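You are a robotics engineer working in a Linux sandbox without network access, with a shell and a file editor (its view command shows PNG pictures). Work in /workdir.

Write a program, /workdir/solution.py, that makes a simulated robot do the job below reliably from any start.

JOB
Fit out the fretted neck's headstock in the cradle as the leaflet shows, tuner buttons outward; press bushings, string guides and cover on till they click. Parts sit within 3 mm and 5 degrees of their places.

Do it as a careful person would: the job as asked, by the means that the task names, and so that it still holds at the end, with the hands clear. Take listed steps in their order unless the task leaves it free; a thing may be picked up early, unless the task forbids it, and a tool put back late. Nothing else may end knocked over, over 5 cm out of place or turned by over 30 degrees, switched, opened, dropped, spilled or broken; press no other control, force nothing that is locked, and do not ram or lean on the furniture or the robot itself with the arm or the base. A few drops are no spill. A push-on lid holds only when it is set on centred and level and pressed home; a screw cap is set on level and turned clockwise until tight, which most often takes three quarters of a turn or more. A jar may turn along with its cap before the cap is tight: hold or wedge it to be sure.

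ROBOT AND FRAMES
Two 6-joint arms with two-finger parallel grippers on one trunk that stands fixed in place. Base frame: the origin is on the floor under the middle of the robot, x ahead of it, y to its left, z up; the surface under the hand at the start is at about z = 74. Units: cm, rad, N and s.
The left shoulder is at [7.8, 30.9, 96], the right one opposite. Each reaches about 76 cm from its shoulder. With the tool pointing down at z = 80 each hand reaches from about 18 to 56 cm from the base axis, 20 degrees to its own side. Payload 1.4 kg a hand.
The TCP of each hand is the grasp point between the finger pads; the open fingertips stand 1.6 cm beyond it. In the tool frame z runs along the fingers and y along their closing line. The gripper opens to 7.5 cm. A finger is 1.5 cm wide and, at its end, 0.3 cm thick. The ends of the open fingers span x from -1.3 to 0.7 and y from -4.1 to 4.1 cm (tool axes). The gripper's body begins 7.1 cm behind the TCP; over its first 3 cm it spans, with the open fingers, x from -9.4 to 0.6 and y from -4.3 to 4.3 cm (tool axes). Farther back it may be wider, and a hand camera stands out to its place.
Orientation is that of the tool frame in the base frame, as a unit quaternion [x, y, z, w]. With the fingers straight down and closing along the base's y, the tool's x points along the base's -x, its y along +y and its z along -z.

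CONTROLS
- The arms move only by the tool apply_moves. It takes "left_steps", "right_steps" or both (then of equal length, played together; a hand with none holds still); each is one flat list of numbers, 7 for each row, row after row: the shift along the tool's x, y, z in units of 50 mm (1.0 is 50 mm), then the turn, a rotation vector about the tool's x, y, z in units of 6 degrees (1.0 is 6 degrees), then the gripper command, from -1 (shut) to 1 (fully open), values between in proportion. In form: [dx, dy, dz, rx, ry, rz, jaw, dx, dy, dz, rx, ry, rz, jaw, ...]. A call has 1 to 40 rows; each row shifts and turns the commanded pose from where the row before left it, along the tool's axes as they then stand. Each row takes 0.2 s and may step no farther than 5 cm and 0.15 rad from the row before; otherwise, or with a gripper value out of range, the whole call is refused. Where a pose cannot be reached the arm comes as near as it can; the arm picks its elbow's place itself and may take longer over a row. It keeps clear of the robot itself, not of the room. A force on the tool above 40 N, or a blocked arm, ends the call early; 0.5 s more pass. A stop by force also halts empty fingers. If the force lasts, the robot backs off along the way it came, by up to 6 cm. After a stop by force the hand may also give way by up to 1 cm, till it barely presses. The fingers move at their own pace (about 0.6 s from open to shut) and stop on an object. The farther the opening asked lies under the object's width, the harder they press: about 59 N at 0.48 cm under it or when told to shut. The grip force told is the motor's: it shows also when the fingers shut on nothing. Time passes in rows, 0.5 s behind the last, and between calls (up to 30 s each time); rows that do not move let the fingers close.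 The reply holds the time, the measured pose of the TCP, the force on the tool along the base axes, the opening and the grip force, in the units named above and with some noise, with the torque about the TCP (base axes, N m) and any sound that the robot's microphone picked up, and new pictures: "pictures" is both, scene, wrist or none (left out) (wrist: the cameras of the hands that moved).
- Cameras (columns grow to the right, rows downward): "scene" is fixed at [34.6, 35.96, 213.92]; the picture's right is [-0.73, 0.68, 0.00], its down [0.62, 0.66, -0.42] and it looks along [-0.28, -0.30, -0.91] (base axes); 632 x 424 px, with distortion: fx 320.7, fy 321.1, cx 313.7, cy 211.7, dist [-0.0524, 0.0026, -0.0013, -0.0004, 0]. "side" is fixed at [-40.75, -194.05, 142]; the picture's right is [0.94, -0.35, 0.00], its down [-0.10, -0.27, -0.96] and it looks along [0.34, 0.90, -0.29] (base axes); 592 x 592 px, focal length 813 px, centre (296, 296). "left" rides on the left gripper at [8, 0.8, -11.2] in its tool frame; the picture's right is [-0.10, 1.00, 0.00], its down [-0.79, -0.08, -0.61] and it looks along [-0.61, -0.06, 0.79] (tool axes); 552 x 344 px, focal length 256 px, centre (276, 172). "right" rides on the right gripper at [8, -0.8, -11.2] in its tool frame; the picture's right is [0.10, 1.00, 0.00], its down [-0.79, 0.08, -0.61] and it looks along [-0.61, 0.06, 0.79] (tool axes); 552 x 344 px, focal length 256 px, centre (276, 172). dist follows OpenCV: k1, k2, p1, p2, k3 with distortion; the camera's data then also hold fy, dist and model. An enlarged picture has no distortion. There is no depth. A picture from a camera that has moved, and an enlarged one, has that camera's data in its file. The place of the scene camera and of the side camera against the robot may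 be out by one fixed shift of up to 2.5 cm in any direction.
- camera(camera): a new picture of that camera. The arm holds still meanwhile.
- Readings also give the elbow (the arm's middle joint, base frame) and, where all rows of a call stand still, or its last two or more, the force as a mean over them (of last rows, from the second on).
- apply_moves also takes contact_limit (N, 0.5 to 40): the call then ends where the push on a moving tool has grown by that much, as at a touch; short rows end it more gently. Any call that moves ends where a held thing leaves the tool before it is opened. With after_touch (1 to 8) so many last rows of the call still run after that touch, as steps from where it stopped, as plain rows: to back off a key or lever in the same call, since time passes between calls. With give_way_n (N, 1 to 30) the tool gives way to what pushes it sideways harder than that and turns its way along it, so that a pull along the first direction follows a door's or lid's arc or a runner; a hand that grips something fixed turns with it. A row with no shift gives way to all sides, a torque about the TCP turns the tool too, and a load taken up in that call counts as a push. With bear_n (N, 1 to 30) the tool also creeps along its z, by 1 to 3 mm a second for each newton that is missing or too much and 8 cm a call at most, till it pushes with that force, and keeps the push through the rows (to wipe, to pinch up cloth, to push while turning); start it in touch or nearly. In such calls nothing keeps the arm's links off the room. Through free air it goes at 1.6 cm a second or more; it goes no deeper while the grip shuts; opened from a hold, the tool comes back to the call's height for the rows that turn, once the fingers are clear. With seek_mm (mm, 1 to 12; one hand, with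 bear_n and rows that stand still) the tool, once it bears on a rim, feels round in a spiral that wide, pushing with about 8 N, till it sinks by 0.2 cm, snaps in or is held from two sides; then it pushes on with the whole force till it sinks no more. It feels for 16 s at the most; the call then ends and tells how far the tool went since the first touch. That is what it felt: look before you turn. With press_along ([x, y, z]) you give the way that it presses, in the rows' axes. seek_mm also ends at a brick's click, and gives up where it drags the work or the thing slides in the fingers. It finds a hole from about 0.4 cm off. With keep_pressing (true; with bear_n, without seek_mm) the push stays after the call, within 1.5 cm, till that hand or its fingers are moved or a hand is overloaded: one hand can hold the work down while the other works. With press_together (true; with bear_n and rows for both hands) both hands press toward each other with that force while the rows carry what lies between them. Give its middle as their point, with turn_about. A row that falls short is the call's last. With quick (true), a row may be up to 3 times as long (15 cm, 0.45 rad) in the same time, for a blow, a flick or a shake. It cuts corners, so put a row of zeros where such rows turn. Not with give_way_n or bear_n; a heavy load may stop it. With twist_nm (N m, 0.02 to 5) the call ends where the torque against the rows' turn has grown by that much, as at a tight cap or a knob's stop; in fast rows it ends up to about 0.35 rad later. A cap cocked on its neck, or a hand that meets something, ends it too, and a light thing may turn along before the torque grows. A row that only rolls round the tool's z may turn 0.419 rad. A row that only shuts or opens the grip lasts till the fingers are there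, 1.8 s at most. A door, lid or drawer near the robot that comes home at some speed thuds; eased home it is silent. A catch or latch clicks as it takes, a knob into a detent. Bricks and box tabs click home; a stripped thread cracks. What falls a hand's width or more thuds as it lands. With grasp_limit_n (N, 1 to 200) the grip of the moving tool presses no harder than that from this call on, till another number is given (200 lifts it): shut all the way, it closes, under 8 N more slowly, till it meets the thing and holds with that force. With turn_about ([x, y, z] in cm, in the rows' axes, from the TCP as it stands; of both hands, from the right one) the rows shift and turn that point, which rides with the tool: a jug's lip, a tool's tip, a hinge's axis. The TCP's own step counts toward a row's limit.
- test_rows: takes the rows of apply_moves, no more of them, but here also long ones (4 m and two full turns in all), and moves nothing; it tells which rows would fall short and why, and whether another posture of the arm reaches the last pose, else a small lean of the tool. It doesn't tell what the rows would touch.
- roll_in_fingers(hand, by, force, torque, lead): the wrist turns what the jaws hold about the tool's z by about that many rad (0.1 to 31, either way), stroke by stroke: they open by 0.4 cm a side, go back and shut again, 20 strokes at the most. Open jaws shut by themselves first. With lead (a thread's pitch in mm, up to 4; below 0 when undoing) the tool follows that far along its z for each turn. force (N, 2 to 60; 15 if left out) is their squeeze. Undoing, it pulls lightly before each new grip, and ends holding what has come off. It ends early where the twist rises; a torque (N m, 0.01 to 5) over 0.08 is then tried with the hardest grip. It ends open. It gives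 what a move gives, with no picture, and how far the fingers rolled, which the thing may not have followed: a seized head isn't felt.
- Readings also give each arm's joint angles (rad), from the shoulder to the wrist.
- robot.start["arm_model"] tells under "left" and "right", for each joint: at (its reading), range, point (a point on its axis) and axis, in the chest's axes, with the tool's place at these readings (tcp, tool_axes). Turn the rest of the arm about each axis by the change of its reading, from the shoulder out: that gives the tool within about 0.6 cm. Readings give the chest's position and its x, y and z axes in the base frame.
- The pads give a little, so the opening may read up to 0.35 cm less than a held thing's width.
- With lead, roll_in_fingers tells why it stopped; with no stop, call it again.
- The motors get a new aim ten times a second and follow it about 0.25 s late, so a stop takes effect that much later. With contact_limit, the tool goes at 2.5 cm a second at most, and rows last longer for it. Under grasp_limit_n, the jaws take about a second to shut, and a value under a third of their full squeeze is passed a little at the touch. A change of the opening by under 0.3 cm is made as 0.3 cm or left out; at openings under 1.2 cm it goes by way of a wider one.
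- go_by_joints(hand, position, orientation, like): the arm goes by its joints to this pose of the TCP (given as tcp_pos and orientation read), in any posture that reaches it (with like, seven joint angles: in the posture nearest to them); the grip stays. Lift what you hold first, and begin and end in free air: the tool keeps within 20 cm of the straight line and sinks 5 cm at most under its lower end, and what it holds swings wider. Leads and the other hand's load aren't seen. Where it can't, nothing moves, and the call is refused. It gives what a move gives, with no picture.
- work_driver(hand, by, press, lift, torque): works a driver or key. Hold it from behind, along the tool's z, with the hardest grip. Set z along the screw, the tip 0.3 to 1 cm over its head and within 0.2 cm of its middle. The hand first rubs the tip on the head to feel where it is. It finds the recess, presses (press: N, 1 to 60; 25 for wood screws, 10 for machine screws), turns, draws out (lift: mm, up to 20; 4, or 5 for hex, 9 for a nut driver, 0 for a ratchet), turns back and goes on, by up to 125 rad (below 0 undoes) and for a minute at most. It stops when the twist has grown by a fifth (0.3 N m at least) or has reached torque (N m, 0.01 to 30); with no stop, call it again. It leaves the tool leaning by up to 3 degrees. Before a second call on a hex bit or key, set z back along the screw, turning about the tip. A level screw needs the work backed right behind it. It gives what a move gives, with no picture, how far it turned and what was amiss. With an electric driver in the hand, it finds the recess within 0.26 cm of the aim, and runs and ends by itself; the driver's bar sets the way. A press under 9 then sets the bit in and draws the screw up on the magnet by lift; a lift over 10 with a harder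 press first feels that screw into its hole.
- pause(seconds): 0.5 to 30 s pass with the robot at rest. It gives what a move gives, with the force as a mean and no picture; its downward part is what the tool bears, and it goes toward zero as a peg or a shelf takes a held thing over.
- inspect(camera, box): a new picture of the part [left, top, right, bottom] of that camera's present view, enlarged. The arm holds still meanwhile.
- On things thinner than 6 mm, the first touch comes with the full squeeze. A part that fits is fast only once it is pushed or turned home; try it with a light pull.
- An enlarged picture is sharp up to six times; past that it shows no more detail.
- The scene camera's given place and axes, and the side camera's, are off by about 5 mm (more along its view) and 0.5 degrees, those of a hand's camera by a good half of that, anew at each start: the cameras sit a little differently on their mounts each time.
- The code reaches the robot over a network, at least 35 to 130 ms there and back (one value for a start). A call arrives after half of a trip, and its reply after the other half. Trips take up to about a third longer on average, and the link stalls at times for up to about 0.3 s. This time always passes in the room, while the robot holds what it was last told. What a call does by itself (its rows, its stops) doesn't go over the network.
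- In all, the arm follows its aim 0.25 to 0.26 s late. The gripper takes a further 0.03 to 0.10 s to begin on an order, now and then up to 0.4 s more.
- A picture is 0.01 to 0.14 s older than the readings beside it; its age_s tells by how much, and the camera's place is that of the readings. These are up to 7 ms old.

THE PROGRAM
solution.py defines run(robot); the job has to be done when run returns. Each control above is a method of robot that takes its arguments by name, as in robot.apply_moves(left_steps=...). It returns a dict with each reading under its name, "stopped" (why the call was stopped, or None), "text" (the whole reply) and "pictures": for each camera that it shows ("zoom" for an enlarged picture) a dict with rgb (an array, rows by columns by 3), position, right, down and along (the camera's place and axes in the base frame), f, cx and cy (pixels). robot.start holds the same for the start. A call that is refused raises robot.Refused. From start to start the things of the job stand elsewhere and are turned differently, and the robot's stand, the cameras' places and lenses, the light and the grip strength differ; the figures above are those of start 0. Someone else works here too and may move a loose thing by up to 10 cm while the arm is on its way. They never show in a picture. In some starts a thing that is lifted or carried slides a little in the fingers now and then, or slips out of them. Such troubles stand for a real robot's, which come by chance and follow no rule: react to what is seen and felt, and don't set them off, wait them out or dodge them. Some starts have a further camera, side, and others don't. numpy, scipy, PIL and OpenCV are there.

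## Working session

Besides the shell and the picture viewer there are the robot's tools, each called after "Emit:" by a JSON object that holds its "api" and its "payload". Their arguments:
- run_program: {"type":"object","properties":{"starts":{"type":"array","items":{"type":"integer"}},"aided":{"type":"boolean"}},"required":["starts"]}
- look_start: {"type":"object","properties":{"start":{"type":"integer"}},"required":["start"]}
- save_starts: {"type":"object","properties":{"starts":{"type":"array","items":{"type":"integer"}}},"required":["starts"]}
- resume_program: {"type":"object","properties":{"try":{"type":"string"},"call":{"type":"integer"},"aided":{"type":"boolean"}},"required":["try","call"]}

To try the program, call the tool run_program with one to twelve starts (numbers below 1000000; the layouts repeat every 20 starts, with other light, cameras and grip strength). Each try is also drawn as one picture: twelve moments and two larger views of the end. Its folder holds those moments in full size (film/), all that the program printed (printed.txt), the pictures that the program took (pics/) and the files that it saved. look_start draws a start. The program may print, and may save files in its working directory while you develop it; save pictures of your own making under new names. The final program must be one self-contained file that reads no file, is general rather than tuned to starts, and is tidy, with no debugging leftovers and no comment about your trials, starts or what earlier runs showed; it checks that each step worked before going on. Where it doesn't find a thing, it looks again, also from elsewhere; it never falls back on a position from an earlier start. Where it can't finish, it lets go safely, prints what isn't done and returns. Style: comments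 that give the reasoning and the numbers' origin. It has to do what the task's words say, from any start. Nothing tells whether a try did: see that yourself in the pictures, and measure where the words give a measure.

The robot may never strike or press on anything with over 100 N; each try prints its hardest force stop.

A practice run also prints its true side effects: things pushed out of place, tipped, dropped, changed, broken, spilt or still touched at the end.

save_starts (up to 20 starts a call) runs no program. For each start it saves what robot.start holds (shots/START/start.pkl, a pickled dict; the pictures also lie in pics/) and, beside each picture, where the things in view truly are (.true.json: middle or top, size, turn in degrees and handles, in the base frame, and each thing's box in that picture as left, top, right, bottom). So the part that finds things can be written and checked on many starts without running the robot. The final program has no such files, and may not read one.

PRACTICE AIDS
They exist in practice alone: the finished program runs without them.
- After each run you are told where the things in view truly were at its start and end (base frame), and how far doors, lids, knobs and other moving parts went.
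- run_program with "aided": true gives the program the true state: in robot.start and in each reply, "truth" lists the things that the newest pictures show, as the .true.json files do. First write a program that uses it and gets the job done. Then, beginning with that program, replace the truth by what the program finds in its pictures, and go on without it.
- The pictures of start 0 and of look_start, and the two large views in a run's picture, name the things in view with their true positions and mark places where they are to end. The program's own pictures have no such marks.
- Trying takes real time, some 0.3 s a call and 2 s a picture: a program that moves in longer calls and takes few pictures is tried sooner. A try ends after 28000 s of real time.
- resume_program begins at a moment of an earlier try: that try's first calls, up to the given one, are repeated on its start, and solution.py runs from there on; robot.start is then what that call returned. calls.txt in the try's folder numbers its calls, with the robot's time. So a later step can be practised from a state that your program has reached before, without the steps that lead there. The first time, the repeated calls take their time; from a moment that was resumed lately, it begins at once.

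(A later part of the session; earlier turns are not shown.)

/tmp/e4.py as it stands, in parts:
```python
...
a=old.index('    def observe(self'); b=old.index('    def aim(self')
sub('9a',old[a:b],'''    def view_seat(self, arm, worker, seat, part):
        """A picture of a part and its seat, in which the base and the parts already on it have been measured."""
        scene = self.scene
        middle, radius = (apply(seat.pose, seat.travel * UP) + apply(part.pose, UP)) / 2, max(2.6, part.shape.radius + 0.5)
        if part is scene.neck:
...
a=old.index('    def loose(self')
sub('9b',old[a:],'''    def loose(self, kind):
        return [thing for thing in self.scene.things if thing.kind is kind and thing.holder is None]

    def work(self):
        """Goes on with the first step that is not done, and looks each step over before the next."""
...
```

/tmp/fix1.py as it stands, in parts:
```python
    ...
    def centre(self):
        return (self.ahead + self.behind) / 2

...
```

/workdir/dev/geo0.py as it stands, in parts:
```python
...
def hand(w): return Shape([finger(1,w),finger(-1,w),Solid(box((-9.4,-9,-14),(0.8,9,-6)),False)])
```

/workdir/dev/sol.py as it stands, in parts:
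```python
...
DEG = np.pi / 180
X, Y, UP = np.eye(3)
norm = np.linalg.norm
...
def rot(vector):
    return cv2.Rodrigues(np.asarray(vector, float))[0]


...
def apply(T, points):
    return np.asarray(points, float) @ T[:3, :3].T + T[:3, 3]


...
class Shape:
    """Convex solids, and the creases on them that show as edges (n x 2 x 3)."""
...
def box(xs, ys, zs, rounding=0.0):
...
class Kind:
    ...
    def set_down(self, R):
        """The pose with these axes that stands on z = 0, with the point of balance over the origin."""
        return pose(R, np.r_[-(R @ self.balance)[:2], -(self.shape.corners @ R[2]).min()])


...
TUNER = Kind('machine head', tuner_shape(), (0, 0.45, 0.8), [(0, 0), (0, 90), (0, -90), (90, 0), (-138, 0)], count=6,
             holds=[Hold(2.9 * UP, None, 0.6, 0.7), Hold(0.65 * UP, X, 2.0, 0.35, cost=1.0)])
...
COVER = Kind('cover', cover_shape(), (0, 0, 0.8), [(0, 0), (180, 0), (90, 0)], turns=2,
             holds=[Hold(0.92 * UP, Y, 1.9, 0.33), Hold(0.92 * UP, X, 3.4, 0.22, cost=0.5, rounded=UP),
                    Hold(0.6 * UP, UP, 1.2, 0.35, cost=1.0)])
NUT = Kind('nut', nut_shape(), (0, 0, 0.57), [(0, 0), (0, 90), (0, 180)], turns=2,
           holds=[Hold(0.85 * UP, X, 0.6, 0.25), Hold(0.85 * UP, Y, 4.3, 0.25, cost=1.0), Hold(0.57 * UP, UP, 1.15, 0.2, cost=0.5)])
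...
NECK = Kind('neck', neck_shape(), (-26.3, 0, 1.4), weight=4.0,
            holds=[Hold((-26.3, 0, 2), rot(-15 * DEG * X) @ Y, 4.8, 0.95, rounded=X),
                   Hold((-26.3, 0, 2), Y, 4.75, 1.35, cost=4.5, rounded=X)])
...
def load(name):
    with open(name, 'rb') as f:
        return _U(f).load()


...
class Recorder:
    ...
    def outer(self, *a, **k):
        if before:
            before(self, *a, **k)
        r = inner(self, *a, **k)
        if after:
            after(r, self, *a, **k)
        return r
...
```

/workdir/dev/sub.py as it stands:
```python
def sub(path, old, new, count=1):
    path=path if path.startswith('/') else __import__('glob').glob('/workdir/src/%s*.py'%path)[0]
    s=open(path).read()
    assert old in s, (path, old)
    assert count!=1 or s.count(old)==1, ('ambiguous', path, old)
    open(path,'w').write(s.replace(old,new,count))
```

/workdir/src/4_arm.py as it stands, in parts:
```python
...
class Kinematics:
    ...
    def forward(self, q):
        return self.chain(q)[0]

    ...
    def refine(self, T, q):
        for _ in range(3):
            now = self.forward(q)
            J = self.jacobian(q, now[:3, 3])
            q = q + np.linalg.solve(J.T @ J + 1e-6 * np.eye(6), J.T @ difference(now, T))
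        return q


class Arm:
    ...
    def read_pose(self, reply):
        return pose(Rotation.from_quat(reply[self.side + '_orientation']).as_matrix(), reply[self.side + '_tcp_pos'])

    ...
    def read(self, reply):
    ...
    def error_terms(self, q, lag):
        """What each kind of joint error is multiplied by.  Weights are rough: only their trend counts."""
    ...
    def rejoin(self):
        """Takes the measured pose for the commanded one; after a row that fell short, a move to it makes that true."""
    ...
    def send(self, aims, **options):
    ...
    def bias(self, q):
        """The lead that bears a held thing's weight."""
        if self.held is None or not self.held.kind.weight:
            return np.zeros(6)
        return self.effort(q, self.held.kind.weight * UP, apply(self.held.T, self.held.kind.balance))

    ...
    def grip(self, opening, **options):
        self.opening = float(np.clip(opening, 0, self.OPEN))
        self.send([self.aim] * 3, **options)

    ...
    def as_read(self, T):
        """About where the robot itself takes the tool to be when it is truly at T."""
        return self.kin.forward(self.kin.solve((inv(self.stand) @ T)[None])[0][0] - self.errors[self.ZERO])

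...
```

```bash
cd /workdir && cat mk.sh build.sh; sed -n '/wrap(Job, .recover/,$p' dev/hooks2.py; cat dev/t_job.py dev/cfg.py; cat dev/sub.py; cat dev/pl.sh dev/lg.sh; cat dev/mock.py
```

```text
#!/bin/bash
# mk.sh STEPS MAXSETBACKS [checkpoint]: development build
cd /workdir; R=None; [ -n "$3" ] && R="'/workdir/$3'"
echo -e "\nSTEPS, MAXSET, RESUME = $1, $2, $R" > dev/cfg.py
./build.sh dev/cfg.py dev/hooks.py dev/hooks2.py dev/t_job.py
#!/bin/bash
# build.sh [extra files]: concatenates src/*.py (+ extras) into solution.py
cd /workdir && cat src/[0-9]*.py "$@" > solution.py && python3 dev/lint.py solution.py && python3 -c "import solution" && cp solution.py dev/sol.py && echo built
wrap(Job, 'recover', before=lambda s, place, kind: log('RECOVER', place))
wrap(Setback, '__init__', before=lambda s, *a: log('SETBACK', *a))


def q_before(s, *a, **k):
    DEV['q'], DEV['tool'], DEV['c0'] = s.q.copy(), s.tool.copy(), DEV['calls']


def moved(s):
    return 'got %s tcp %s in %d' % (((s.q - DEV['q']) * 1000).round(1), (s.tool[:3, 3] - DEV['tool'][:3, 3]).round(3), DEV['calls'] - DEV['c0'])


def creep_before(s, wanted, *a):
    q_before(s)
    DEV['want'] = wanted()


wrap(Arm, 'creep', creep_before, lambda r, s, wanted, *a: r and log('    creep', (DEV['want'] * 1000).round(1), moved(s), 'left', (wanted() * 1000).round(1)))
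wrap(Arm, 'push', q_before, lambda r, s, change, force, point, wiggle=0: log('    push', force, wiggle, (change * 1000).round(1), moved(s)))
wrap(Arm, 'bear', q_before, lambda r, s, force, point: log('    bear', force, moved(s), 'F', s.reply[s.side + '_contact_force'], 'clicks', s.clicks))
wrap(Arm, 'move', q_before, lambda r, s, T, *a, **k: log('    move', s.side, tool_text(T), 'miss', (s.tool[:3, 3] - T[:3, 3]).round(2), 'in', DEV['calls'] - DEV['c0']))


def checkpoint(job, *a):
    flush_overlay()
    if os.path.isdir('snap'):
        os.makedirs('ck', exist_ok=True)
        dump(job, 'ck/%04d.pkl' % DEV['calls'])
        log('CHECKPOINT', DEV['calls'], 'time', DEV.get('reply', {}).get('time_s'))


wrap(Job, 'advance', before=checkpoint)


def run(robot):
    import traceback
    robot = Recorder(robot)
    job = None
    try:
        if RESUME:
            job = load(RESUME)
            DEV['calls'] = int(RESUME[-8:-4])
        else:
            job = Job(robot)
        job.work()
        checkpoint(job)
        job.leave()
    except StopIteration:
        print('stopped by limit', collections.Counter(s.kind.name for s in job.seats if not s.done))
    except Exception:
        print(traceback.format_exc()[-1500:])
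    flush_overlay()
    print(DEV['calls'], DEV['pics'])


def _limit(*a, **k):
    DEV['setbacks'] = DEV.get('setbacks', 0) + 1
    if DEV['setbacks'] > MAXSET or DEV['pics'] > STEPS:
        raise StopIteration


wrap(Job, 'recover', before=_limit)
wrap(Job, 'prepare', after=lambda r, job: report(job.scene))


def _limit2(*a, **k):
    if DEV['pics'] > STEPS:
        raise StopIteration


wrap(Job, 'advance', before=_limit2)

STEPS, MAXSET, RESUME = 720, 12, None
def sub(path, old, new, count=1):
    path=path if path.startswith('/') else __import__('glob').glob('/workdir/src/%s*.py'%path)[0]
    s=open(path).read()
    assert old in s, (path, old)
    assert count!=1 or s.count(old)==1, ('ambiguous', path, old)
    open(path,'w').write(s.replace(old,new,count))
#!/bin/bash
# pl.sh folder p1 p2 [exclude]: log lines between two picture numbers
awk -v a=$2 -v b=$3 '{match($0,/ p[0-9]+ /); c=substr($0,RSTART+2,RLENGTH-3)+0; if (c>=a && c<=b) print}' /workdir/runs/$1/log.txt | grep -v "TEXT taken\|TEXT stops\|CHECKPOINT\|${4:-creep}" | sed 's/ sd \[[^]]*\]//; s/ cpu[0-9]*//; s/  */ /g; s/machine head/MH/g; s/\[ /[/g; s/string guide/G/g; s/tuner bushing/B/; s/ turn 0.0//; s/^\[c\([0-9]*\) p\([0-9]*\)\]/\1 p\2/' | cut -c1-150
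#!/bin/bash
# lg.sh folder from-pattern [lines] [exclude-pattern]
awk -v p="$2" '$0 ~ p {f=1} f' /workdir/runs/$1/log.txt | grep -v "TEXT taken\|TEXT stops so far\|CHECKPOINT\|TEXT heard: snap" | grep -v "${4:-XXXX}" | sed 's/ sd \[[^]]*\]//; s/TRUTH.*//; s/ cpu[0-9]*//; s/  */ /g; s/\[c[0-9]* \(p[0-9]*\)\]/\1/; s/\[ /[/g; s/ turn 0.0//; s/machine head/MH/g' | cut -c1-150 | head -${3:-100}
"""Flow test: perfect arms, no pictures."""
import sys; sys.path.insert(0,'/workdir'); sys.path.insert(0,'/workdir/dev')
from data import *
import sol, traceback
np.set_printoptions(precision=3, suppress=True, linewidth=170)
class Refused(Exception): pass
class FakeRobot:
    Refused=Refused
    def __init__(s,st): s.start=st; s.state={k:v for k,v in st.items() if k.startswith(('left_','right_'))}; s.rows=0
    def test_rows(s,**k): DEV['calls']+=1; return dict(text='ok')
    def apply_moves(s,pictures=None,**k):
        DEV['calls']+=1
        for arm in s.scene.arms:
            rows=k.get(arm.side+'_steps')
            if rows is None: continue
            rows=np.reshape(rows,(-1,7)); s.rows+=len(rows)+2.5
            assert len(rows)<=40 and norm(rows[:,:3],axis=1).max()<=1 and norm(rows[:,3:6],axis=1).max()*6*DEG<=0.15 and abs(rows[:,6]).max()<=1
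            T=arm.command; q=np.array(s.state[arm.side+'_joint angles'])[arm.kin.MOVING]; aim=arm.aim
            for r in rows:
                T=T@twist(np.r_[r[:3]*5,r[3:6]*6*DEG]); aim=arm.kin.refine(T,aim)
                a=aim-arm.bias(aim)
                q=np.clip(q,a-arm.FRICTION,a+arm.FRICTION)
            if s.block: q=s.block(arm,q)
            T=arm.kin.forward(q); full=np.zeros(7); full[arm.kin.MOVING]=q
            w=(rows[-1,6]+1)*3.75
            if w<0.05 and s.width: w=s.width
            s.state.update({arm.side+'_joint angles':full,arm.side+'_tcp_pos':T[:3,3],arm.side+'_orientation':Rotation.from_matrix(T[:3,:3]).as_quat(),arm.side+'_width':w})
        return dict(s.state,stopped=None,text='heard: snap' if s.block else '')
    block=None; width=0
def picture(self,arm,point,radius):
    DEV['pics']+=1; DEV['calls']+=1
    v=View(dict(rgb=np.zeros((344,552,3)),f=256,cx=276,cy=172)); v.arm=arm
    X=apply(inv(arm.camera),point); u=v.project(X)
    if not v.inside(u): log('!!! point out of view',arm.side,u)
    return v
Scene.picture=picture
Scene.measure=lambda s,v,t: True
Scene.accept=None
def sound(s,seat,part,views):
    if not seat.part: return 0
    part.put(raised(seat.T,0.12*(seat.clicks and not seat.clicked)),np.eye(6)*1e-4,seat.base); return 0.7
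Survey.sound=sound
Survey.follow_up=lambda *a:None
Survey.scan=lambda s,v: None
sol.Evidence=type('E',(),dict(__init__=lambda *a:None,identify=lambda *a:None))
_pick=Hands.pick
def pick(self,way):
    R.width=way.hold.width-0.2
    try: return _pick(self,way)
    finally: pass
Hands.pick=pick
_lg=Hands.let_go
def let_go(self,arm,base=None):
    R.width=0; return _lg(self,arm,base)
Hands.let_go=let_go
_bear=Arm.bear
def bear(self,*a):
    q0=self.q; R.block=lambda arm,q:q0
    _bear(self,*a); R.block=None
Arm.bear=bear
def setup(s):
    global R
    st=pickle.load(open('/workdir/shots/%d/start.pkl'%s,'rb')); R=FakeRobot(st); DEV['robot']=R
    J=Job(R); S=R.scene=J.scene
    for t in pickle.load(open('/workdir/runs/014_start%d/label.pkl'%s,'rb'))['truth']:
        k=KN[t['name']]; T=tpose(t)
        if T is None:
            rest=min(k.rests,key=lambda r:abs(np.arccos(r[2,2])/DEG-t['tilt'])); T=at(*t['centre'][:2],74.0 if t['centre'][2]<75.3 else 75.32,t['yaw']*DEG)@rest
        th=Thing(S.belief,k,T,np.eye(6)*1e-4)
        if k is CRADLE: S.cradle=th
        elif k is NECK: S.neck=th
        elif k is BLOCK: S.block=th
        else: S.parts.append(th)
    J.survey.find_fixtures=J.survey.calibrate=lambda:None
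    _s=J.survey.search
    J.survey.search=lambda done,points=None: bool(done())
    return J
if __name__=='__main__':
    for s in map(int,sys.argv[1:]):
        DEV.update(calls=0,pics=0,t0=time.process_time())
        J=setup(s); J.work(); J.leave()
        log('END',s,'robot time %.0f'%(R.rows*0.2))
```

```bash
cd /workdir && cat dev/lag.py dev/lag2.py; cat /tmp/r.py; for s in 100 101 102 103 104 105 106 107 113 115 117 118; do echo "== $s $(tail -1 runs/022_start$s/log.txt | cut -c1-60)"; grep -h "Setback" runs/022_start$s/printed.txt | sort | uniq -c | sort -rn | head -12; done
```

```text
from data import *
import sys
np.set_printoptions(precision=0, suppress=True, linewidth=200)
folder='/workdir/runs/'+sys.argv[1]; a,b=int(sys.argv[2]),int(sys.argv[3]); side=sys.argv[4]
ck=max(int(f[-8:-4]) for f in glob.glob(folder+'/ck/*.pkl') if int(f[-8:-4])<a)
J=load(folder+'/ck/%04d.pkl'%ck); arm=J.scene.arms[side=='right']
print('centre',arm.centre*1000,'band',arm.band*1000)
T,aim=arm.command,arm.aim; q0=arm.q
for n,name,kw,r in replies(folder):
    if ck<n<=b and side+'_joint angles' in r:
        q=np.array(r[side+'_joint angles'])[arm.kin.MOVING]
        if name=='apply_moves' and side+'_steps' in kw:
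            aims=[]
            for row in np.reshape(kw[side+'_steps'],(-1,7)):
                T=T@twist(np.r_[row[:3]*5,row[3:6]*6*DEG]); aim=arm.kin.refine(T,aim); aims.append(aim)
            if r['stopped'] or 'out of reach' in r['text']: T=arm.read_pose(r); aim=arm.kin.refine(T,q)
            if n>=a: print(n,len(aims),'q',q*1000,'moved',(q-q0)*1000,'lag',(aim-q)*1000,'prelag',(aims[max(len(aims)-2,0)]-q)*1000,r[side+'_contact_force'],r['stopped'] and r['stopped'][:60])
        elif name=='go_by_joints' and kw['hand']==side: T=arm.read_pose(r); aim=arm.kin.refine(T,q); print(n,'resync')
        q0=q
from data import *
import sys
np.set_printoptions(precision=0, suppress=True, linewidth=200)
# centre of each arm at each checkpoint
for folder in sys.argv[1:]:
    folder='/workdir/runs/'+folder
    print(folder)
    for f in sorted(glob.glob(folder+'/ck/*.pkl')):
        J=load(f); print(f[-8:-4],*[a.centre[1:4]*1000 for a in J.scene.arms],end=' | ')
    print()
import sys; sys.path.insert(0,'/workdir/dev')
from data import *
np.set_printoptions(precision=3, suppress=True, linewidth=170)
f=open('/workdir/runs/%s/replies.pkl'%sys.argv[1],'rb'); a,b=int(sys.argv[2]),int(sys.argv[3]); side=sys.argv[4]
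while True:
    try: n,name,kw,r=pickle.load(f)
    except EOFError: break
    if a<=n<=b and name in('apply_moves','go_by_joints'):
        rows=np.reshape(kw.get(side+'_steps',[0]*7),(-1,7))
        print(n,name,len(rows),'sum',(rows[:,:3].sum(0)*5).round(2),(rows[:,3:6].sum(0)*6).round(1),'tcp',r[side+'_tcp_pos'],'F',r[side+'_contact_force'],'q',r[side+'_joint angles'],r['stopped'], [l for l in r['text'].split('\n') if not l.startswith(('left_','right_','chest','time_s','stops so'))])
== 100 [c1351 p435 cpu133] SETBACK the left arm fell short
     10 Setback: the left arm fell short
      1 Setback: the string guide is not where it was
      1 Setback: the bushing is not where it was
      1 Setback: something holds the right arm back
== 101 [c1688 p535 cpu98] CHECKPOINT 1688 time None
      2 Setback: the fingers are stopped short of the machine head
      1 Setback: the right arm fell short
      1 Setback: the machine head is not where it was
== 102 [c2034 p575 cpu109] TEXT stops so far: 2
      7 Setback: something is in the way of the left hand
      1 Setback: something holds the left arm back
== 103 [c2045 p599 cpu110] TEXT stops so far: 1
      2 Setback: the nut is not where it was
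      1 Setback: the right arm fell short
      1 Setback: the fingers are stopped short of the cover
== 104 [c2000 p623 cpu109] TEXT stops so far: 2, the hardest at 40 
      1 Setback: the string guide is not in its seat
      1 Setback: the string guide cannot be set down as it is held
      1 Setback: the right arm: stopped in row 4 (right hand): the force on the tool passed its limit at 40 N (the readings are from after the stop); the commanded pose is now the measured one
      1 Setback: the nut is not where it was
      1 Setback: the nut cannot be set down as it is held
      1 Setback: something holds the right arm back
== 105 [c1714 p531 cpu110] CHECKPOINT 1714 time None
      1 Setback: the right arm fell short
      1 Setback: the left arm fell short
      1 Setback: the cover is not where it was
== 106 [c2172 p628 cpu108] TEXT stops so far: 3
      1 Setback: the left arm fell short
      1 Setback: the cover cannot be set down as it is held
      1 Setback: something is in the way of the left hand
      1 Setback: something holds the right arm back
== 107 [c2094 p659 cpu131] CHECKPOINT 2094 time None
      2 Setback: the right arm fell short
      1 Setback: the string guide did not go in
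      1 Setback: the cover cannot be set down as it is held
      1 Setback: the bushing is not where it was
== 113 [c1567 p491 cpu86] TEXT stops so far: 2, the hardest at 40 N
== 115 [c1563 p502 cpu104] TEXT stops so far: 1
      1 Setback: the string guide is not where it was
== 117 [c1920 p558 cpu105] TEXT stops so far: 2
      2 Setback: the string guide is not where it was
      1 Setback: the right arm fell short
      1 Setback: the machine head cannot be set down as it is held
== 118 [c1773 p566 cpu98] CHECKPOINT 1773 time None
      1 Setback: the nut cannot be set down as it is held
      1 Setback: something holds the right arm back
```

```bash
cd /workdir/dev && ls -t | head -20; cat data.py; cat slips.py; ls -t /tmp/*.py | head; cat $(ls -t /workdir/dev/*probe* /workdir/dev/*trunk* 2>/dev/null | head -2)
```

```text
slips.py
pl.sh
c106.py
lag3.py
lag2.py
lag.py
sol.py
cfg.py
fs2.py
pr3.py
pr2.py
pr.py
t_probe.py
opt.py
fs.py
t_job.py
why.py
hooks2.py
lg.sh
mock.py
import sys; sys.path.insert(0,'/workdir'); sys.path.insert(0,'/workdir/dev')
from sol import *
import glob, json
KN={'machine head':TUNER,'tuner bushing':BUSHING,'string guide':GUIDE,'truss rod cover':COVER,'slotted bone nut':NUT,'fretted neck':NECK,'neck cradle':CRADLE,'bushing block':BLOCK}
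def replies(folder):
    f=open(folder+'/replies.pkl','rb'); out=[]
    while True:
        try: out.append(pickle.load(f))
        except EOFError: return out
def truth_list(t): return t['things'] if isinstance(t,dict) else (t or [])
def merged(folder,s):
    T={}
    for r in replies(folder):
        for t in truth_list(r[3].get('truth')): T[(t['name'],tuple(np.round(np.array(t['centre'][:2]))))]=t
    for j in glob.glob('/workdir/shots/%d/pics/*.true.json'%(s%20)):
        for t in json.load(open(j))['things']: T.setdefault((t['name'],tuple(np.round(np.array(t['centre'][:2])))),t)
    out=[]
    for t in T.values():
        if t['name'] in KN and not any(o['name']==t['name'] and norm(np.subtract(o['centre'],t['centre']))<0.5 for o in out): out.append(t)
    return out
def tpose(t):
    k=KN[t['name']]; x,y,z=t['centre']; yaw=t['yaw']*DEG; base=74.0 if t['foot_top_z'][0]<74.7 else 75.35
    if k is TUNER: return at(x,y,base,yaw)@at(0,-1.2,0)
    if k is NECK: return at(x,y,74,yaw+np.pi)@at(24.26,0,0)
    if k is CRADLE: return at(x,y,74,yaw+np.pi)@at(24.8,0,0)
    if k is BLOCK: return at(x,y,74,yaw+np.pi)
    if t['tilt']>10: return None
    return at(x,y,base,yaw)
def union(items):
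    so=[];cr=[]
    for sh,T in items:
        so+=[Solid(apply(T,s.corners),s.finish) for s in sh.solids]
        if len(sh.creases): cr.append(apply(T,sh.corners[sh.creases]))
    return Shape(so,cr)
if __name__=='__main__':
    for folder in sys.argv[1:]:
        s=int(folder.split('start')[1]); tr=merged(folder,s)
        last=load(sorted(glob.glob(folder+'/snap/*.pkl'))[-1])['scene']
        if not any(t['name']=='neck cradle' for t in tr):
            x,y=last.cradle.T[:2,3]; tr.append(dict(name='neck cradle',centre=[42.8+5*round((x-42.8)/5),-23+5*round((y-1.8)/5),76.2],yaw=-90,tilt=0,foot_top_z=[74,78]))
        if not any(t['name']=='bushing block' for t in tr):
            B=tpose([t for t in tr if t['name']=='neck cradle'][0])@inv(last.cradle.T)@last.block.T
            tr.append(dict(name='bushing block',centre=[*B[:2,3].round(2),75.1],yaw=bearing(B[:,0])/DEG-180,tilt=0,foot_top_z=[74,78]))
        cr=[t for t in tr if t['name']=='neck cradle']; bl=[t for t in tr if t['name']=='bushing block']
        print(s,len(tr),{k.name:sum(KN[t['name']] is k for t in tr) for k in PARTS},[t['centre'] for t in cr+bl],[(t['name'][:7],t['tilt']) for t in tr if t['tilt']>5])
        W=union([(KN[t['name']].shape,tpose(t)) for t in tr if tpose(t) is not None]); out=[]
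        for f in sorted(glob.glob(folder+'/snap/*.pkl'))[4:]:
            d=load(f); v=View(d['picture']); arm=v.arm=d['arm']; S=d['scene']
            C=arm.camera
            if S.cradle and cr: C=tpose(cr[0])@inv(S.cradle.T)@C
            scr=[(sh,inv(arm.camera)@T,0.15) for sh,T in arm.fingers()]+[(GRIPPER,inv(arm.camera)@arm.tool,0)]
            A=adjoint(C); k=3 if int(f[-7:-4])<8 else 1
            fit=Fit(v,W,inv(C),(A*(k*np.array([.4,.4,.4,.012,.012,.012]))**2)@A.T,scr)
            fit=Fit(v,W,fit.T,(A*(np.array([.05,.05,.3,.001,.001,.005]))**2)@A.T,scr) if fit.count else fit
            out.append(dict(file=f,C=inv(fit.T),support=fit.support,count=fit.count))
        print('   ',' '.join('%.2f'%o['support'] for o in out))
        pickle.dump(dict(truth=tr,pics=out),open(folder+'/label.pkl','wb'))
import re,glob,sys
Z={'machine head':77.9,'tuner bushing':78.3,'string guide':78.6,'slotted bone nut':79.6,'truss rod cover':78.4,'fretted neck':78.4}
N={'machine head':'machine head','bushing':'tuner bushing','string guide':'string guide','nut':'slotted bone nut','cover':'truss rod cover','neck':'fretted neck'}
for f in sorted(glob.glob('/workdir/runs/02[%s]_start*/log.txt'%sys.argv[1])):
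    kind=None; first=True; out=[]; held=None
    for l in open(f):
        m=re.search(r'INSERT ([a-z ]+) \[',l)
        if m: kind=N[m.group(1)]; first=True; flagged=False; ph=held
        m=re.search(r' held (\[.*\]) tilt',l)
        if m: held=m.group(1)
        m=re.search(r'p(\d+) cpu.*observe xy .* h ([-\d.]+) tilt ([\d.]+).*TRUTH ([a-z ]+) \[([^\]]*)\] yaw ([-\d.]+) tilt (\d+)',l)
        if m and m.group(4)==kind and not flagged:
            z=float(m.group(5).split(',')[2]); h=float(m.group(2)); d=z-Z[kind]-h
            if abs(z-Z[kind])<0.11 and h>0.5 and kind!='fretted neck': continue   # a seated neighbour
            if abs(d)>0.3 or abs(int(m.group(7))-float(m.group(3)))>4:
                flagged=True; out.append('p%s %s h %.2f dz %.2f tilt %s/%s%s'%(m.group(1),kind.split()[-1],h,d,m.group(3),m.group(7),' first' if first else ''))
            first=False
    print(f.split('/')[-2],'; '.join(out))
/tmp/e2.py
/tmp/e1.py
/tmp/w.py
/tmp/b.py
/tmp/r.py
/tmp/e6.py
/tmp/e5.py
/tmp/w6.py
/tmp/w5.py
/tmp/e4.py


def run(robot):
    import pickle
    S = Scene(robot)
    out = []
    rng = np.random.default_rng(1)
    while len(out) < 420:
        arm = S.arms[len(out) % 2]
        sg = np.sign(arm.foot[1])
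        R = tool_axes(rng.uniform(-180, 180) * DEG, rng.uniform(-45, 45) * DEG)
        p = np.array([30, sg * rng.uniform(-18, 42), rng.choice([75, 76, 78, 80, 83, 87, 92])])
        T = pose(R, p)
        shy = apply(T, TRUNK_SHY)
        T[0, 3] += 13 + 4 - (shy[:, 0] - TRUNK_GAPS).min()
        poses = [at(-0.3 * i, 0, 0) @ T for i in range(22)]
        if not np.isfinite(arm.strain(np.array(poses), 0.03)).all():
            continue
        qs = [arm.kin.refine(P, q) for P, q in zip(poses, arm.kin.solve(np.array(poses))[0])]
        high = at(3, 0, 8) @ T
        if not np.isfinite(arm.strain(high, 0.03)):
            high = T
        rows = []
        cmd = arm.command
        lead = [arm.kin.forward(q) for q in np.linspace(arm.aim, arm.kin.solve(high[None])[0][0], 9)[1:]] + poses
        for P in lead:
            x = untwist(inv(cmd) @ P)
            rows += [*(x[:3] / 5), *(x[3:] / (6 * DEG)), 0.0]
            cmd = P
        try:
            text = robot.test_rows(**{arm.side + '_steps': rows})['text']
        except robot.Refused as e:
            text = 'REFUSED ' + str(e)
        out.append((arm.side, lead, qs, text))
        if len(out) < 4:
            print(text[:600])
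    pickle.dump(out, open('probe.pkl', 'wb'))
```

```bash
cd /workdir/dev && timeout 500 python3 slips.py 12 2>&1 | tail -30
```

```text
021_start10 p186 neck h 4.11 dz -0.31 tilt 0.6/1 first
021_start11 p189 neck h 4.24 dz -0.44 tilt 1.4/1 first; p430 guide h 0.87 dz 0.03 tilt 0.8/5
021_start12 p251 neck h 0.72 dz -0.32 tilt 0.1/0
021_start13 p182 head h 1.22 dz -0.32 tilt 0.6/1
021_start14 p234 neck h 4.50 dz -0.30 tilt 0.4/1 first
021_start16 
021_start8 p252 neck h 3.21 dz -0.31 tilt 0.4/1; p279 neck h 3.18 dz -0.38 tilt 0.5/1; p311 neck h 3.91 dz -0.41 tilt 0.6/1 first
021_start9 
022_start100 p194 neck h 3.26 dz 0.44 tilt 1.8/2 first
022_start101 
022_start102 p164 neck h 3.20 dz -0.30 tilt 0.5/1; p195 neck h 0.52 dz -0.32 tilt 0.2/1
022_start103 p212 neck h 0.43 dz -0.34 tilt 0.3/0
022_start104 
022_start105 p161 neck h 3.96 dz -0.36 tilt 1.0/1 first
022_start106 p146 head h 2.07 dz -0.77 tilt 5.5/10 first; p234 neck h 2.50 dz 1.00 tilt 2.8/3 first
022_start107 p487 guide h 1.13 dz -0.13 tilt 1.1/10
022_start113 
022_start115 
022_start117 p179 neck h 4.17 dz -0.47 tilt 0.9/1 first
022_start118 p176 neck h 3.15 dz -0.35 tilt 0.5/1; p201 neck h 3.95 dz -0.35 tilt 0.3/1 first
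```

```bash
cd /workdir/dev && cat pr3.py; timeout 550 python3 pr3.py 2>&1 | tail -20
```

```text
import pickle,numpy as np
from data import *
from scipy.optimize import least_squares
np.set_printoptions(precision=2, suppress=True, linewidth=200)
lim,free=pickle.load(open('/tmp/lim.pkl','rb'))
Ts=np.array([at(sh,0,0)@T for _,T,_,sh in lim]); Fs=np.array([T for _,T,_ in free])
ys=Ts[:,1,3]
def dist(x,Ts):
    top=x[0]; S=x[1:].reshape(-1,4)
    S=np.vstack([S,S*[1,-1,1,1]])
    p=np.einsum('nij,kj->nki',Ts[:,:3,:3],S[:,:3])+Ts[:,None,:3,3]
    d=norm(p-np.clip(p,[-14,-44,80],[13,44,top]),axis=2)
    return d-S[:,3]
def res(x): return np.r_[dist(x,Ts).min(1),np.minimum(dist(x,Fs).min(1)+0.4,0)]
rng=np.random.default_rng(0)
for K in (2,3,4,5):
    best=None
    for t in range(25):
        x=np.r_[89.5,np.array([(-6,3,-8,5),(8,1,-12,5),(0,3,-9,5),(-3,1,-14,8),(-1,1,-2,5)])[:K].ravel()+rng.normal(size=4*K)*1.5]
        r=least_squares(res,x,loss='soft_l1',f_scale=0.3)
        if best is None or r.cost<best.cost: best=r
    e=res(best.x); print(K,best.x[0],best.x[1:].reshape(-1,4).tolist() and best.x[1:].reshape(-1,4),'rms',e[:len(Ts)].std(),'pct',np.percentile(e[:len(Ts)],[0,5,50,95,100]),'free',e[len(Ts):].min(), np.bincount(dist(best.x,Ts).argmin(1)%K))
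2 84.92489836785963 [[ -3.69  -0.    -5.64  10.64]
 [  8.22   0.   -12.42   5.11]] rms 0.6945114844811897 pct [-3.29 -0.98  0.06  1.04  2.09] free -1.0564340652630837 [164  54]
3 84.80650320666182 [[ -8.82   5.37  -6.36   4.31]
 [  9.68   0.77 -12.56   3.72]
 [ -1.99   1.84  -3.63   8.17]] rms 0.45717112609284893 pct [-1.41 -0.71  0.02  0.75  1.86] free -0.7500258123545919 [66 54 98]
4 84.67084687246397 [[ -8.36   4.96  -6.07   4.87]
 [  9.64  -0.75 -12.48   3.79]
 [  0.29   4.21   1.52   3.55]
 [ -0.59  -4.61  -5.16   5.28]] rms 0.31699266163583206 pct [-1.02 -0.55 -0.    0.52  1.87] free -0.43101406341198023 [75 54 26 63]
5 84.86326675204126 [[ -8.41   5.03  -6.14   4.78]
 [  9.58  -0.   -12.44   3.87]
 [ 17.18  10.19 -12.57   0.03]
 [ -0.55   4.59  -5.26   5.29]
 [  0.32   4.19   1.48   3.53]] rms 0.26528299051721654 pct [-1.03 -0.33 -0.02  0.37  1.87] free -0.5053625631931754 [75 31 31 55 26]
```

```bash
cd /workdir/dev && cat > /tmp/f1.py <<'EOF'
from sub import sub
# --- trunk
sub('2', """# The robot's own platform and mast in the base frame, and how far it keeps the middles of the gripper's
# body and of the camera from them.
TRUNK = Shape(map(Solid, [box((-14, 13), (-44, 44), (80, 89.5)), box((-8, 3), (-5, 5), (89, 150))]))
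TRUNK_SHY, TRUNK_GAPS = [(-2, 0, -9), (8, 0, -12)], np.array([9.7, 6.0])
""", """# The robot's own platform and mast in the base frame.  It keeps the corners of the gripper's body, the
# fingertips and the camera away from two boxes within them; the gaps are what test_rows allows, with
# 0.5 cm more (1.5 for the camera) since a command runs ahead of the hand.
TRUNK = Shape(map(Solid, [box((-14, 13), (-44, 44), (80, 89.5)), box((-8, 3), (-5, 5), (89, 150))]))
TRUNK_CORES = [((-14, -44, 80), (13, 44, 84.8)), ((-8, -5, 80), (3, 5, 150))]
SHY_POINTS = [(x, side * y, z) for x, y, z in ((-8.4, 5, -6.1), (-0.6, 4.6, -5.2), (0.3, 4.2, 1.5), (9.6, 0.8, -12.4)) for side in (-1, 1)]
SHY_GAPS = np.repeat([5.3, 5.8, 4.0, 5.4], 2)
""")
sub('5', """        shy = apply(arm.as_read(T), TRUNK_SHY)
        for solid in TRUNK.solids:
            nearest = np.clip(shy, solid.corners.min(0), solid.corners.max(0))
            limit = min(limit, (norm(shy - nearest, axis=1) - TRUNK_GAPS).min() + spare)
""", """        shy = apply(arm.as_read(T), SHY_POINTS)
        limit = min(limit, *((norm(shy - np.clip(shy, *core), axis=1) - SHY_GAPS).min() + spare for core in TRUNK_CORES))
""")
# --- command drift
sub('4', """        self.centre, self.band = np.zeros(6), self.FRICTION      # a joint stays put while its lag is within these
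""", """        self.band, self.goal = self.FRICTION, self.command        # a joint stays put while its lag is within its band
""")
sub('4', "np.tanh(2 * (lag - self.centre) / self.FRICTION)", "np.tanh(2 * lag / self.FRICTION)")
sub('4', "self.error_terms(q, self.centre)", "self.error_terms(q, np.zeros(6))")
sub('4', '''        """Takes the measured pose for the commanded one; after a row that fell short, a move to it makes that true."""
        side, reply = self.side, self.reply
        self.command = self.read_pose(reply)
        self.aim = self.kin.refine(self.command, self.q)
        if self.lost:
            with contextlib.suppress(self.robot.Refused):
                self.read(self.robot.go_by_joints(hand=side, position=reply[side + '_tcp_pos'],
                                                  orientation=reply[side + '_orientation'], like=reply[side + '_joint angles']))
                self.lost = False
''', '''        """Rows count from a commanded pose that is never told.  A move to where the hand already is makes it known again."""
        side, reply = self.side, self.reply
        self.command, self.lost = self.read_pose(reply), True
        self.aim = self.kin.refine(self.command, self.q)
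        with contextlib.suppress(self.robot.Refused):
            self.read(self.robot.go_by_joints(hand=side, position=reply[side + '_tcp_pos'],
                                              orientation=reply[side + '_orientation'], like=reply[side + '_joint angles']))
            self.lost = False
''')
sub('4', """    def send(self, aims, **options):
        if self.lost:
            self.rejoin()
        rows""", """    def send(self, aims):
        rows""")
sub('4', "pictures='none', **options)", "pictures='none')")
sub('4', """                self.lost = 'measured one' not in (reply['stopped'] or '')
""", "")
sub('4', """        if (abs(self.aim - self.q - self.bias(self.q) - self.centre) < 2 * self.FRICTION + 0.03).all():
            return True
        self.lost = True
""", """        if (abs(self.aim - self.q - self.bias(self.q)) < 2 * self.FRICTION + 0.03).all():
            return True
""")
sub('4', '''        air also shows how large the friction is at present."""
        path = np.vstack([self.q, path])
''', '''        air also shows how large the friction is at present, and how far the robot's command has drifted."""
        if self.lost and free:
            self.rejoin()
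        path = np.vstack([self.q, path])
''')
sub('4', "aims.append(q + self.bias(q) + self.centre + way * self.band)", "aims.append(q + self.bias(q) + way * self.band)")
sub('4', "path[-1] + load + self.centre])", "path[-1] + load])")
sub('4', """        if free:
            surplus = np.clip(aims[-1] - load - self.q - self.centre - way * self.band, -0.02, 0.02) * (run > 0.012)
            self.band = np.clip(self.band + 0.25 * way * surplus, 0.6 * self.FRICTION, 1.7 * self.FRICTION)
            self.centre = np.clip(self.centre + 0.25 * surplus, -self.FRICTION, self.FRICTION)
""", """        surplus = free * (aims[-1] - load - self.q - way * self.band) * (run > 0.012)
        if (abs(surplus) > 0.5 * self.FRICTION + 0.012).any():
            self.rejoin()
        elif free:
            self.band = np.clip(self.band + 0.25 * way * surplus, 0.6 * self.FRICTION, 1.7 * self.FRICTION)
            self.aim = self.aim - 0.25 * surplus
            self.command = self.kin.forward(self.aim)
""")
sub('4', "rest = self.q + self.bias(self.q) + self.centre", "rest = self.q + self.bias(self.q)")
sub('4', "edge = self.bias(goal) + self.centre + moving", "edge = self.bias(goal) + moving")
sub('4', "self.q + self.bias(goal) + self.centre + lead", "self.q + self.bias(goal) + lead")
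sub('4', """        rest = self.q + self.centre
        ramp = np.linspace(rest, rest + lead""", """        ramp = np.linspace(self.q, self.q + lead""")
sub('4', "end = self.q + self.bias(self.q) + self.centre", "end = self.q + self.bias(self.q)")
sub('4', "def grip(self, opening, **options):", "def grip(self, opening):")
sub('4', "self.send([self.aim] * 3, **options)", "self.send([self.aim] * 3)")
EOF
python3 /tmp/f1.py; grep -n "centre" ../src/4_arm.py; grep -n "\.grip(\|\.send(" ../src/*.py | grep "=" | head
cat > lagstat.py <<'EOF'
# distribution of the surplus in free moves, replayed from a run (old code: relative to the centre it had)
from data import *
import sys
np.set_printoptions(precision=1, suppress=True, linewidth=200)
for folder in sys.argv[1:]:
    folder='/workdir/runs/'+folder
    cs=[]
    for f in sorted(glob.glob(folder+'/ck/*.pkl')):
        J=load(f); cs+= [np.r_[a.centre,a.band]*1000 for a in J.scene.arms]
    cs=np.array(cs); print(folder[-8:], 'centre sd',cs[:,:6].std(0),'mean',cs[:,:6].mean(0),'band',cs[:,6:].mean(0),'sd',cs[:,6:].std(0))
EOF
python3 lagstat.py 022_start1{01,03,05,13,15,17}
```

```text
98:        self.centre, self.band = np.zeros(6), self.FRICTION      # a joint stays put while its lag is within these
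155:        for last, weight, centre in masses:
156:            torque[:last + 1] += np.einsum('ij,ij->i', axes, np.cross(centre - points, -weight * UP))[:last + 1] / 100
157:        return np.array([np.ones(6), np.tanh(2 * (lag - self.centre) / self.FRICTION),
187:        return q - (self.error_terms(q, self.centre) * self.errors[:30].reshape(5, 6)).sum(0)
238:        if (abs(self.aim - self.q - self.bias(self.q) - self.centre) < 2 * self.FRICTION + 0.03).all():
272:            aims.append(q + self.bias(q) + self.centre + way * self.band)
274:        self.send(aims + [aims[-1], aims[-1], path[-1] + load + self.centre])
278:            surplus = np.clip(aims[-1] - load - self.q - self.centre - way * self.band, -0.02, 0.02) * (run > 0.012)
280:            self.centre = np.clip(self.centre + 0.25 * surplus, -self.FRICTION, self.FRICTION)
328:            rest = self.q + self.bias(self.q) + self.centre
344:        edge = self.bias(goal) + self.centre + moving * self.band
352:            middle = np.where([0, 0, 0, 1, 1, 0], self.q + self.bias(goal) + self.centre + lead, self.aim)
362:        rest = self.q + self.centre
369:        end = self.q + self.bias(self.q) + self.centre
start101 centre sd [1.4 3.  6.1 2.3 3.3 2.2] mean [-0.7 -3.3 -2.3 -4.  -0.5  0.6] band [11.3 28.9 17.4 14.2 16.3 14.1] sd [0.8 2.3 2.7 2.7 1.4 1.5]
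start103 centre sd [ 1.8 10.7  9.7  5.7  2.7  2.7] mean [ 0.6 -4.  -2.5 -7.1  0.9 -1.1] band [ 9.6 28.3 17.9 17.3 15.7 15. ] sd [3.4 3.3 3.1 2.4 2.5 1.7]
start105 centre sd [2.1 5.3 5.1 3.4 1.8 2.2] mean [ 2.7 -4.4 -4.8  3.2  0.7  2.6] band [11.  22.8 18.5 15.6 15.5 13.2] sd [2.  4.2 2.2 3.  3.  1.3]
start113 centre sd [1.1 4.7 5.6 5.4 2.5 1.4] mean [-1.1 -0.5 -5.9 -3.1 -1.1  0.6] band [11.8 29.1 20.1 18.3 17.1 14.9] sd [1.7 3.1 3.  2.8 3.1 1.6]
start115 centre sd [ 1.8 11.6  9.6  5.   3.2  2.6] mean [ -1.1 -12.    1.2  -2.3   0.5   0.7] band [11.4 26.5 18.4 17.3 16.8 12.6] sd [2.  4.7 2.8 4.  4.1 1.9]
start117 centre sd [3.2 9.2 6.1 5.7 3.8 2.4] mean [-2.5 -8.9 -2.5 -3.7 -0.9 -1.3] band [11.1 27.5 17.5 14.7 18.5 12.5] sd [2.1 4.5 3.1 2.7 2.4 1.7]Traceback (most recent call last):
  File "/tmp/f1.py", line 1, in <module>
    from sub import sub
ModuleNotFoundError: No module named 'sub'
```

```bash
cd /workdir/dev && cat > /tmp/l4.py <<'EOF'
from data import *
np.set_printoptions(precision=0, suppress=True, linewidth=200)
A=[]
for folder in sorted(glob.glob('/workdir/runs/022_start*')):
    fs=sorted(glob.glob(folder+'/ck/*.pkl'))
    out=[]
    for f in fs[:1]+fs[2:3]+fs[5:6]:
        J=load(f); out+=[f[-8:-4]]+[a.centre[1:4]*1000 for a in J.scene.arms]
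    J=load(fs[0]); A+=[a.centre*1000 for a in J.scene.arms]
    print(folder[-3:],*out)
print(np.mean(A,0),np.std(A,0))
EOF
python3 - < /tmp/l4.py
```

```text
100 0124 [-2. -4. -2.] [ 1. -1. -4.] 0234 [-5. -5. -3.] [-6. -2.  3.] 0416 [-2. -5. -5.] [-4. -5.  1.]
101 0113 [-7.  8. -6.] [-4.  0. -3.] 0181 [-3.  1. -6.] [-5.  2. -4.] 0369 [ 0. -5. -1.] [-7.  3. -4.]
102 0113 [ 2. -6. -3.] [ 0. -7. -1.] 0216 [ 4. -8. -3.] [ 1. -8.  0.] 0359 [ 12. -14.  -1.] [-2. -7. -2.]
103 0125 [-2. -3. -4.] [-4.  3. -5.] 0225 [-3. -2. -4.] [-7.  4. -8.] 0369 [  4. -13.   1.] [-5. -0. -5.]
104 0120 [-8.  8. -8.] [-2. -1. -5.] 0220 [-4.  5. -7.] [-2. -1. -5.] 0374 [ -9.  14. -16.] [ 0. -2. -6.]
105 0116 [ 3. -5.  1.] [-2. -3.  2.] 0229 [ 1. -6.  2.] [-3. -4.  2.] 0375 [  3. -13.   7.] [ 0. -5.  4.]
106 0117 [-6. -2. -3.] [ 5. -7. -1.] 0221 [-9. -4. -2.] [  6. -14.   5.] 0361 [-10.  -7.   2.] [ 1. -8. -2.]
107 0131 [ 0. -8. -2.] [-2. -1.  0.] 0238 [-4. -9. -1.] [-9.  4. -1.] 0391 [-4. -8. -1.] [-12.   3.  -5.]
113 0113 [ 0. -6. -2.] [-2. -6. -0.] 0195 [  0. -10.  -0.] [-1. -5. -2.] 0362 [  4. -13.   5.] [-2. -3. -2.]
115 0129 [-0. -4. -0.] [-6.  4. -4.] 0210 [-3. -5.  1.] [-6.  3. -2.] 0340 [ 5. -6. -1.] [-8.  5. -1.]
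117 0113 [  5. -11.   2.] [-2. -0. -2.] 0209 [ 0. -7.  1.] [-2. -7. -0.] 0376 [ 1. -7. -2.] [  9. -11.  -2.]
118 0116 [-2.  1. -5.] [-4. -0.  0.] 0208 [ -5.   2. -10.] [-6.  4. -3.] 0381 [  2.   5. -15.] [-8.  4. -9.]
[-1. -2. -2. -2. -0. -1.] [1. 3. 5. 2. 2. 1.]
```

```bash
cd /workdir/dev && cat > /tmp/f1.py <<'EOF'
from sub import sub
# --- trunk
sub('2', """# The robot's own platform and mast in the base frame, and how far it keeps the middles of the gripper's
# body and of the camera from them.
TRUNK = Shape(map(Solid, [box((-14, 13), (-44, 44), (80, 89.5)), box((-8, 3), (-5, 5), (89, 150))]))
TRUNK_SHY, TRUNK_GAPS = [(-2, 0, -9), (8, 0, -12)], np.array([9.7, 6.0])
""", """# The robot's own platform and mast in the base frame.  It keeps the corners of the gripper's body, the
# fingertips and the camera away from two boxes within them; the gaps are what test_rows allows, with
# 0.5 cm more (1.5 for the camera) since a command runs ahead of the hand.
TRUNK = Shape(map(Solid, [box((-14, 13), (-44, 44), (80, 89.5)), box((-8, 3), (-5, 5), (89, 150))]))
TRUNK_CORES = [((-14, -44, 80), (13, 44, 84.8)), ((-8, -5, 80), (3, 5, 150))]
SHY_POINTS = [(x, side * y, z) for x, y, z in ((-8.4, 5, -6.1), (-0.6, 4.6, -5.2), (0.3, 4.2, 1.5), (9.6, 0.8, -12.4))
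              for side in (-1, 1)]
SHY_GAPS = np.repeat([5.3, 5.8, 4.0, 5.4], 2)
""")
sub('5', """        shy = apply(arm.as_read(T), TRUNK_SHY)
        for solid in TRUNK.solids:
            nearest = np.clip(shy, solid.corners.min(0), solid.corners.max(0))
            limit = min(limit, (norm(shy - nearest, axis=1) - TRUNK_GAPS).min() + spare)
""", """        shy = apply(arm.as_read(T), SHY_POINTS)
        limit = min(limit, *((norm(shy - np.clip(shy, *core), axis=1) - SHY_GAPS).min() + spare for core in TRUNK_CORES))
""")
# --- command drift
sub('4', '''        """Takes the measured pose for the commanded one; after a row that fell short, a move to it makes that true."""
        side, reply = self.side, self.reply
        self.command = self.read_pose(reply)
        self.aim = self.kin.refine(self.command, self.q)
        if self.lost:
            with contextlib.suppress(self.robot.Refused):
                self.read(self.robot.go_by_joints(hand=side, position=reply[side + '_tcp_pos'],
                                                  orientation=reply[side + '_orientation'], like=reply[side + '_joint angles']))
                self.lost = False
''', '''        """Rows count from a commanded pose that is never told.  A move to where the hand already is makes it known again."""
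        side, reply = self.side, self.reply
        self.command, self.centre, self.lost = self.read_pose(reply), np.zeros(6), True
        self.aim = self.kin.refine(self.command, self.q)
        with contextlib.suppress(self.robot.Refused):
            self.read(self.robot.go_by_joints(hand=side, position=reply[side + '_tcp_pos'],
                                              orientation=reply[side + '_orientation'], like=reply[side + '_joint angles']))
            self.lost = False
''')
sub('4', """    def send(self, aims, **options):
        if self.lost:
            self.rejoin()
        rows""", """    def send(self, aims):
        rows""")
sub('4', "pictures='none', **options)", "pictures='none')")
sub('4', """                self.lost = 'measured one' not in (reply['stopped'] or '')
""", "")
sub('4', """            return True
        self.lost = True
""", """            return True
""")
sub('4', '''        air also shows how large the friction is at present."""
        path = np.vstack([self.q, path])
''', '''        air also shows how large the friction is at present, and whether the robot's command has drifted."""
        if self.lost and free:
            self.rejoin()
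        path = np.vstack([self.q, path])
''')
sub('4', """        if free:
            surplus = np.clip(aims[-1] - load - self.q - self.centre - way * self.band, -0.02, 0.02) * (run > 0.012)
            self.band = np.clip(self.band + 0.25 * way * surplus, 0.6 * self.FRICTION, 1.7 * self.FRICTION)
            self.centre = np.clip(self.centre + 0.25 * surplus, -self.FRICTION, self.FRICTION)
""", """        surplus = free * (aims[-1] - load - self.q - self.centre - way * self.band) * (run > 0.012)
        self.centre = self.centre + 0.25 * surplus
        if (abs(surplus) > 0.5 * self.FRICTION + 0.015).any() or (abs(self.centre) > 0.3 * self.FRICTION + 0.008).any():
            self.rejoin()
        else:
            self.band = np.clip(self.band + 0.25 * way * surplus, 0.6 * self.FRICTION, 1.7 * self.FRICTION)
""")
sub('4', "def grip(self, opening, **options):", "def grip(self, opening):")
sub('4', "self.send([self.aim] * 3, **options)", "self.send([self.aim] * 3)")
# --- the held neck belongs to the arm's outline
sub('4', '''        """Centres and radii of balls that cover the arm and the hand when the tool is at T."""''', '''        """Centres and radii of balls that cover the arm, the hand and a long load when the tool is at T."""''')
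sub('4', """        return np.vstack([arm, hand]), np.array([5, 4, 4, 4, 4.2, 4.2, 4, 2.5 + self.width / 3, 5, 5.5, 5.5, 2.5, 3])""",
"""        load = apply(T @ self.held.T, self.held.kind.spine) if self.held else np.zeros((0, 3))
        return np.vstack([arm, hand, load]), np.r_[5, 4, 4, 4, 4.2, 4.2, 4, 2.5 + self.width / 3, 5, 5.5, 5.5, 2.5, 3, [4.5] * len(load)]""")
sub('5', """        self.rests = [self.set_down(rot(np.r_[tilt, 0] * DEG)) for tilt in tilts]
""", """        self.rests = [self.set_down(rot(np.r_[tilt, 0] * DEG)) for tilt in tilts]
        low, high = shape.corners[:, 0].min(), shape.corners[:, 0].max()
        self.spine = np.outer(np.linspace(low + 2, high - 2, int((high - low) / 5)), X) + UP        # none for a small part
""")
EOF
python3 - < /tmp/f1.py; cd ..; ./mk.sh 720 12; cd dev; python3 -c "
from data import *
print(NECK.spine, TUNER.spine.shape, COVER.spine.shape, NUT.spine.shape)"; cat why.py
```

```text
built
[[-54.25         0.           1.        ]
 [-48.78545455   0.           1.        ]
 [-43.32090909   0.           1.        ]
 [-37.85636364   0.           1.        ]
 [-32.39181818   0.           1.        ]
 [-26.92727273   0.           1.        ]
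 [-21.46272727   0.           1.        ]
 [-15.99818182   0.           1.        ]
 [-10.53363636   0.           1.        ]
 [ -5.06909091   0.           1.        ]
 [  0.39545455   0.           1.        ]
 [  5.86         0.           1.        ]] (0, 3) (0, 3) (0, 3)
from data import *
def parts_room(S,arm,T,width):
    out={}
    centres,radii=arm.balls(T); bodies=[('f-',*arm.fingers(T,width)[0]),('f+',*arm.fingers(T,width)[1]),('body',HAND_BODY,T)]+([('held',arm.held.shape,T@arm.held.T)] if arm.held else [])
    out['apart']=S.apart(arm,T)
    for i,so in enumerate(TRUNK.solids):
        low,high=so.corners.min(0),so.corners.max(0); near=apply(arm.as_read(T),TRUNK_SHY); out['trunk%d'%i]=(norm(near-np.clip(near,low,high),axis=1)-TRUNK_GAPS).min()+0.7
    local=apply(inv(S.cradle.T),centres[:7])
    for i,solid in enumerate(ROOM.solids):
        d=solid.distance(local)-radii[:7]+1.2; out['room%d-ball%d'%(i,d.argmin())]=d.min()
    for n,sh,P in bodies:
        out[n+'-room']=gap(sh,P,ROOM,S.cradle.T,3)+0.7
        out[n+'-bench']=apply(P,sh.corners)[:,2].min()-BENCH_Z+0.15
        for t in S.things:
            if t.holder is not arm: k=n+'-'+t.kind.name; out[k]=min(out.get(k,9),gap(sh,P,t.shape,t.pose,3))
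    return ' '.join('%s %.2f'%kv for kv in sorted(out.items(),key=lambda kv:kv[1])[:3])
def why(S,arm,goal):
    start=arm.tool
    print('start',start[:3,3],parts_room(S,arm,start,arm.width),'strain',arm.strain(start,0.01)); print('goal',goal[:3,3],parts_room(S,arm,goal,arm.width),'strain',arm.strain(goal,0.01))
    ends=[(P[:2,3],min(0.5,S.room(arm,P,arm.width))-0.1) for P in (start,goal)]
    need=lambda P:min(1.2,*(room+0.5*norm(P[:2,3]-end) for end,room in ends))
    top=max(start[2,3],goal[2,3])
    ways=[[]]+[[raised(P,top+h-P[2,3]) for P in (start,goal)] for h in (0,1.5,3.5,7,13)]+[[raised(start,h),raised(goal,h)] for h in (4,8)]
    ways+=[[raised(start,a),S.ready(arm),raised(goal,b)] for a,b in ((8,8),(8,0),(0,8),(3,3),(0,0))]
    for k,stops in enumerate(ways):
        stops=[start,*stops,goal]; poses=[P for a,b in zip(stops,stops[1:]) if abs(a-b).max()>0.01 for P in arm.straight(a,b)]
        for P in poses:
            if not np.isfinite(arm.strain(P,margin=0.01)): print(k,'strain',P[:3,3],arm.kin.solve((inv(arm.stand)@P)[None])); break
            if S.room(arm,P,arm.width)<need(P): print(k,'need %.2f'%need(P),P[:3,3],parts_room(S,arm,P,arm.width)); break
        else: print(k,'ok')
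```

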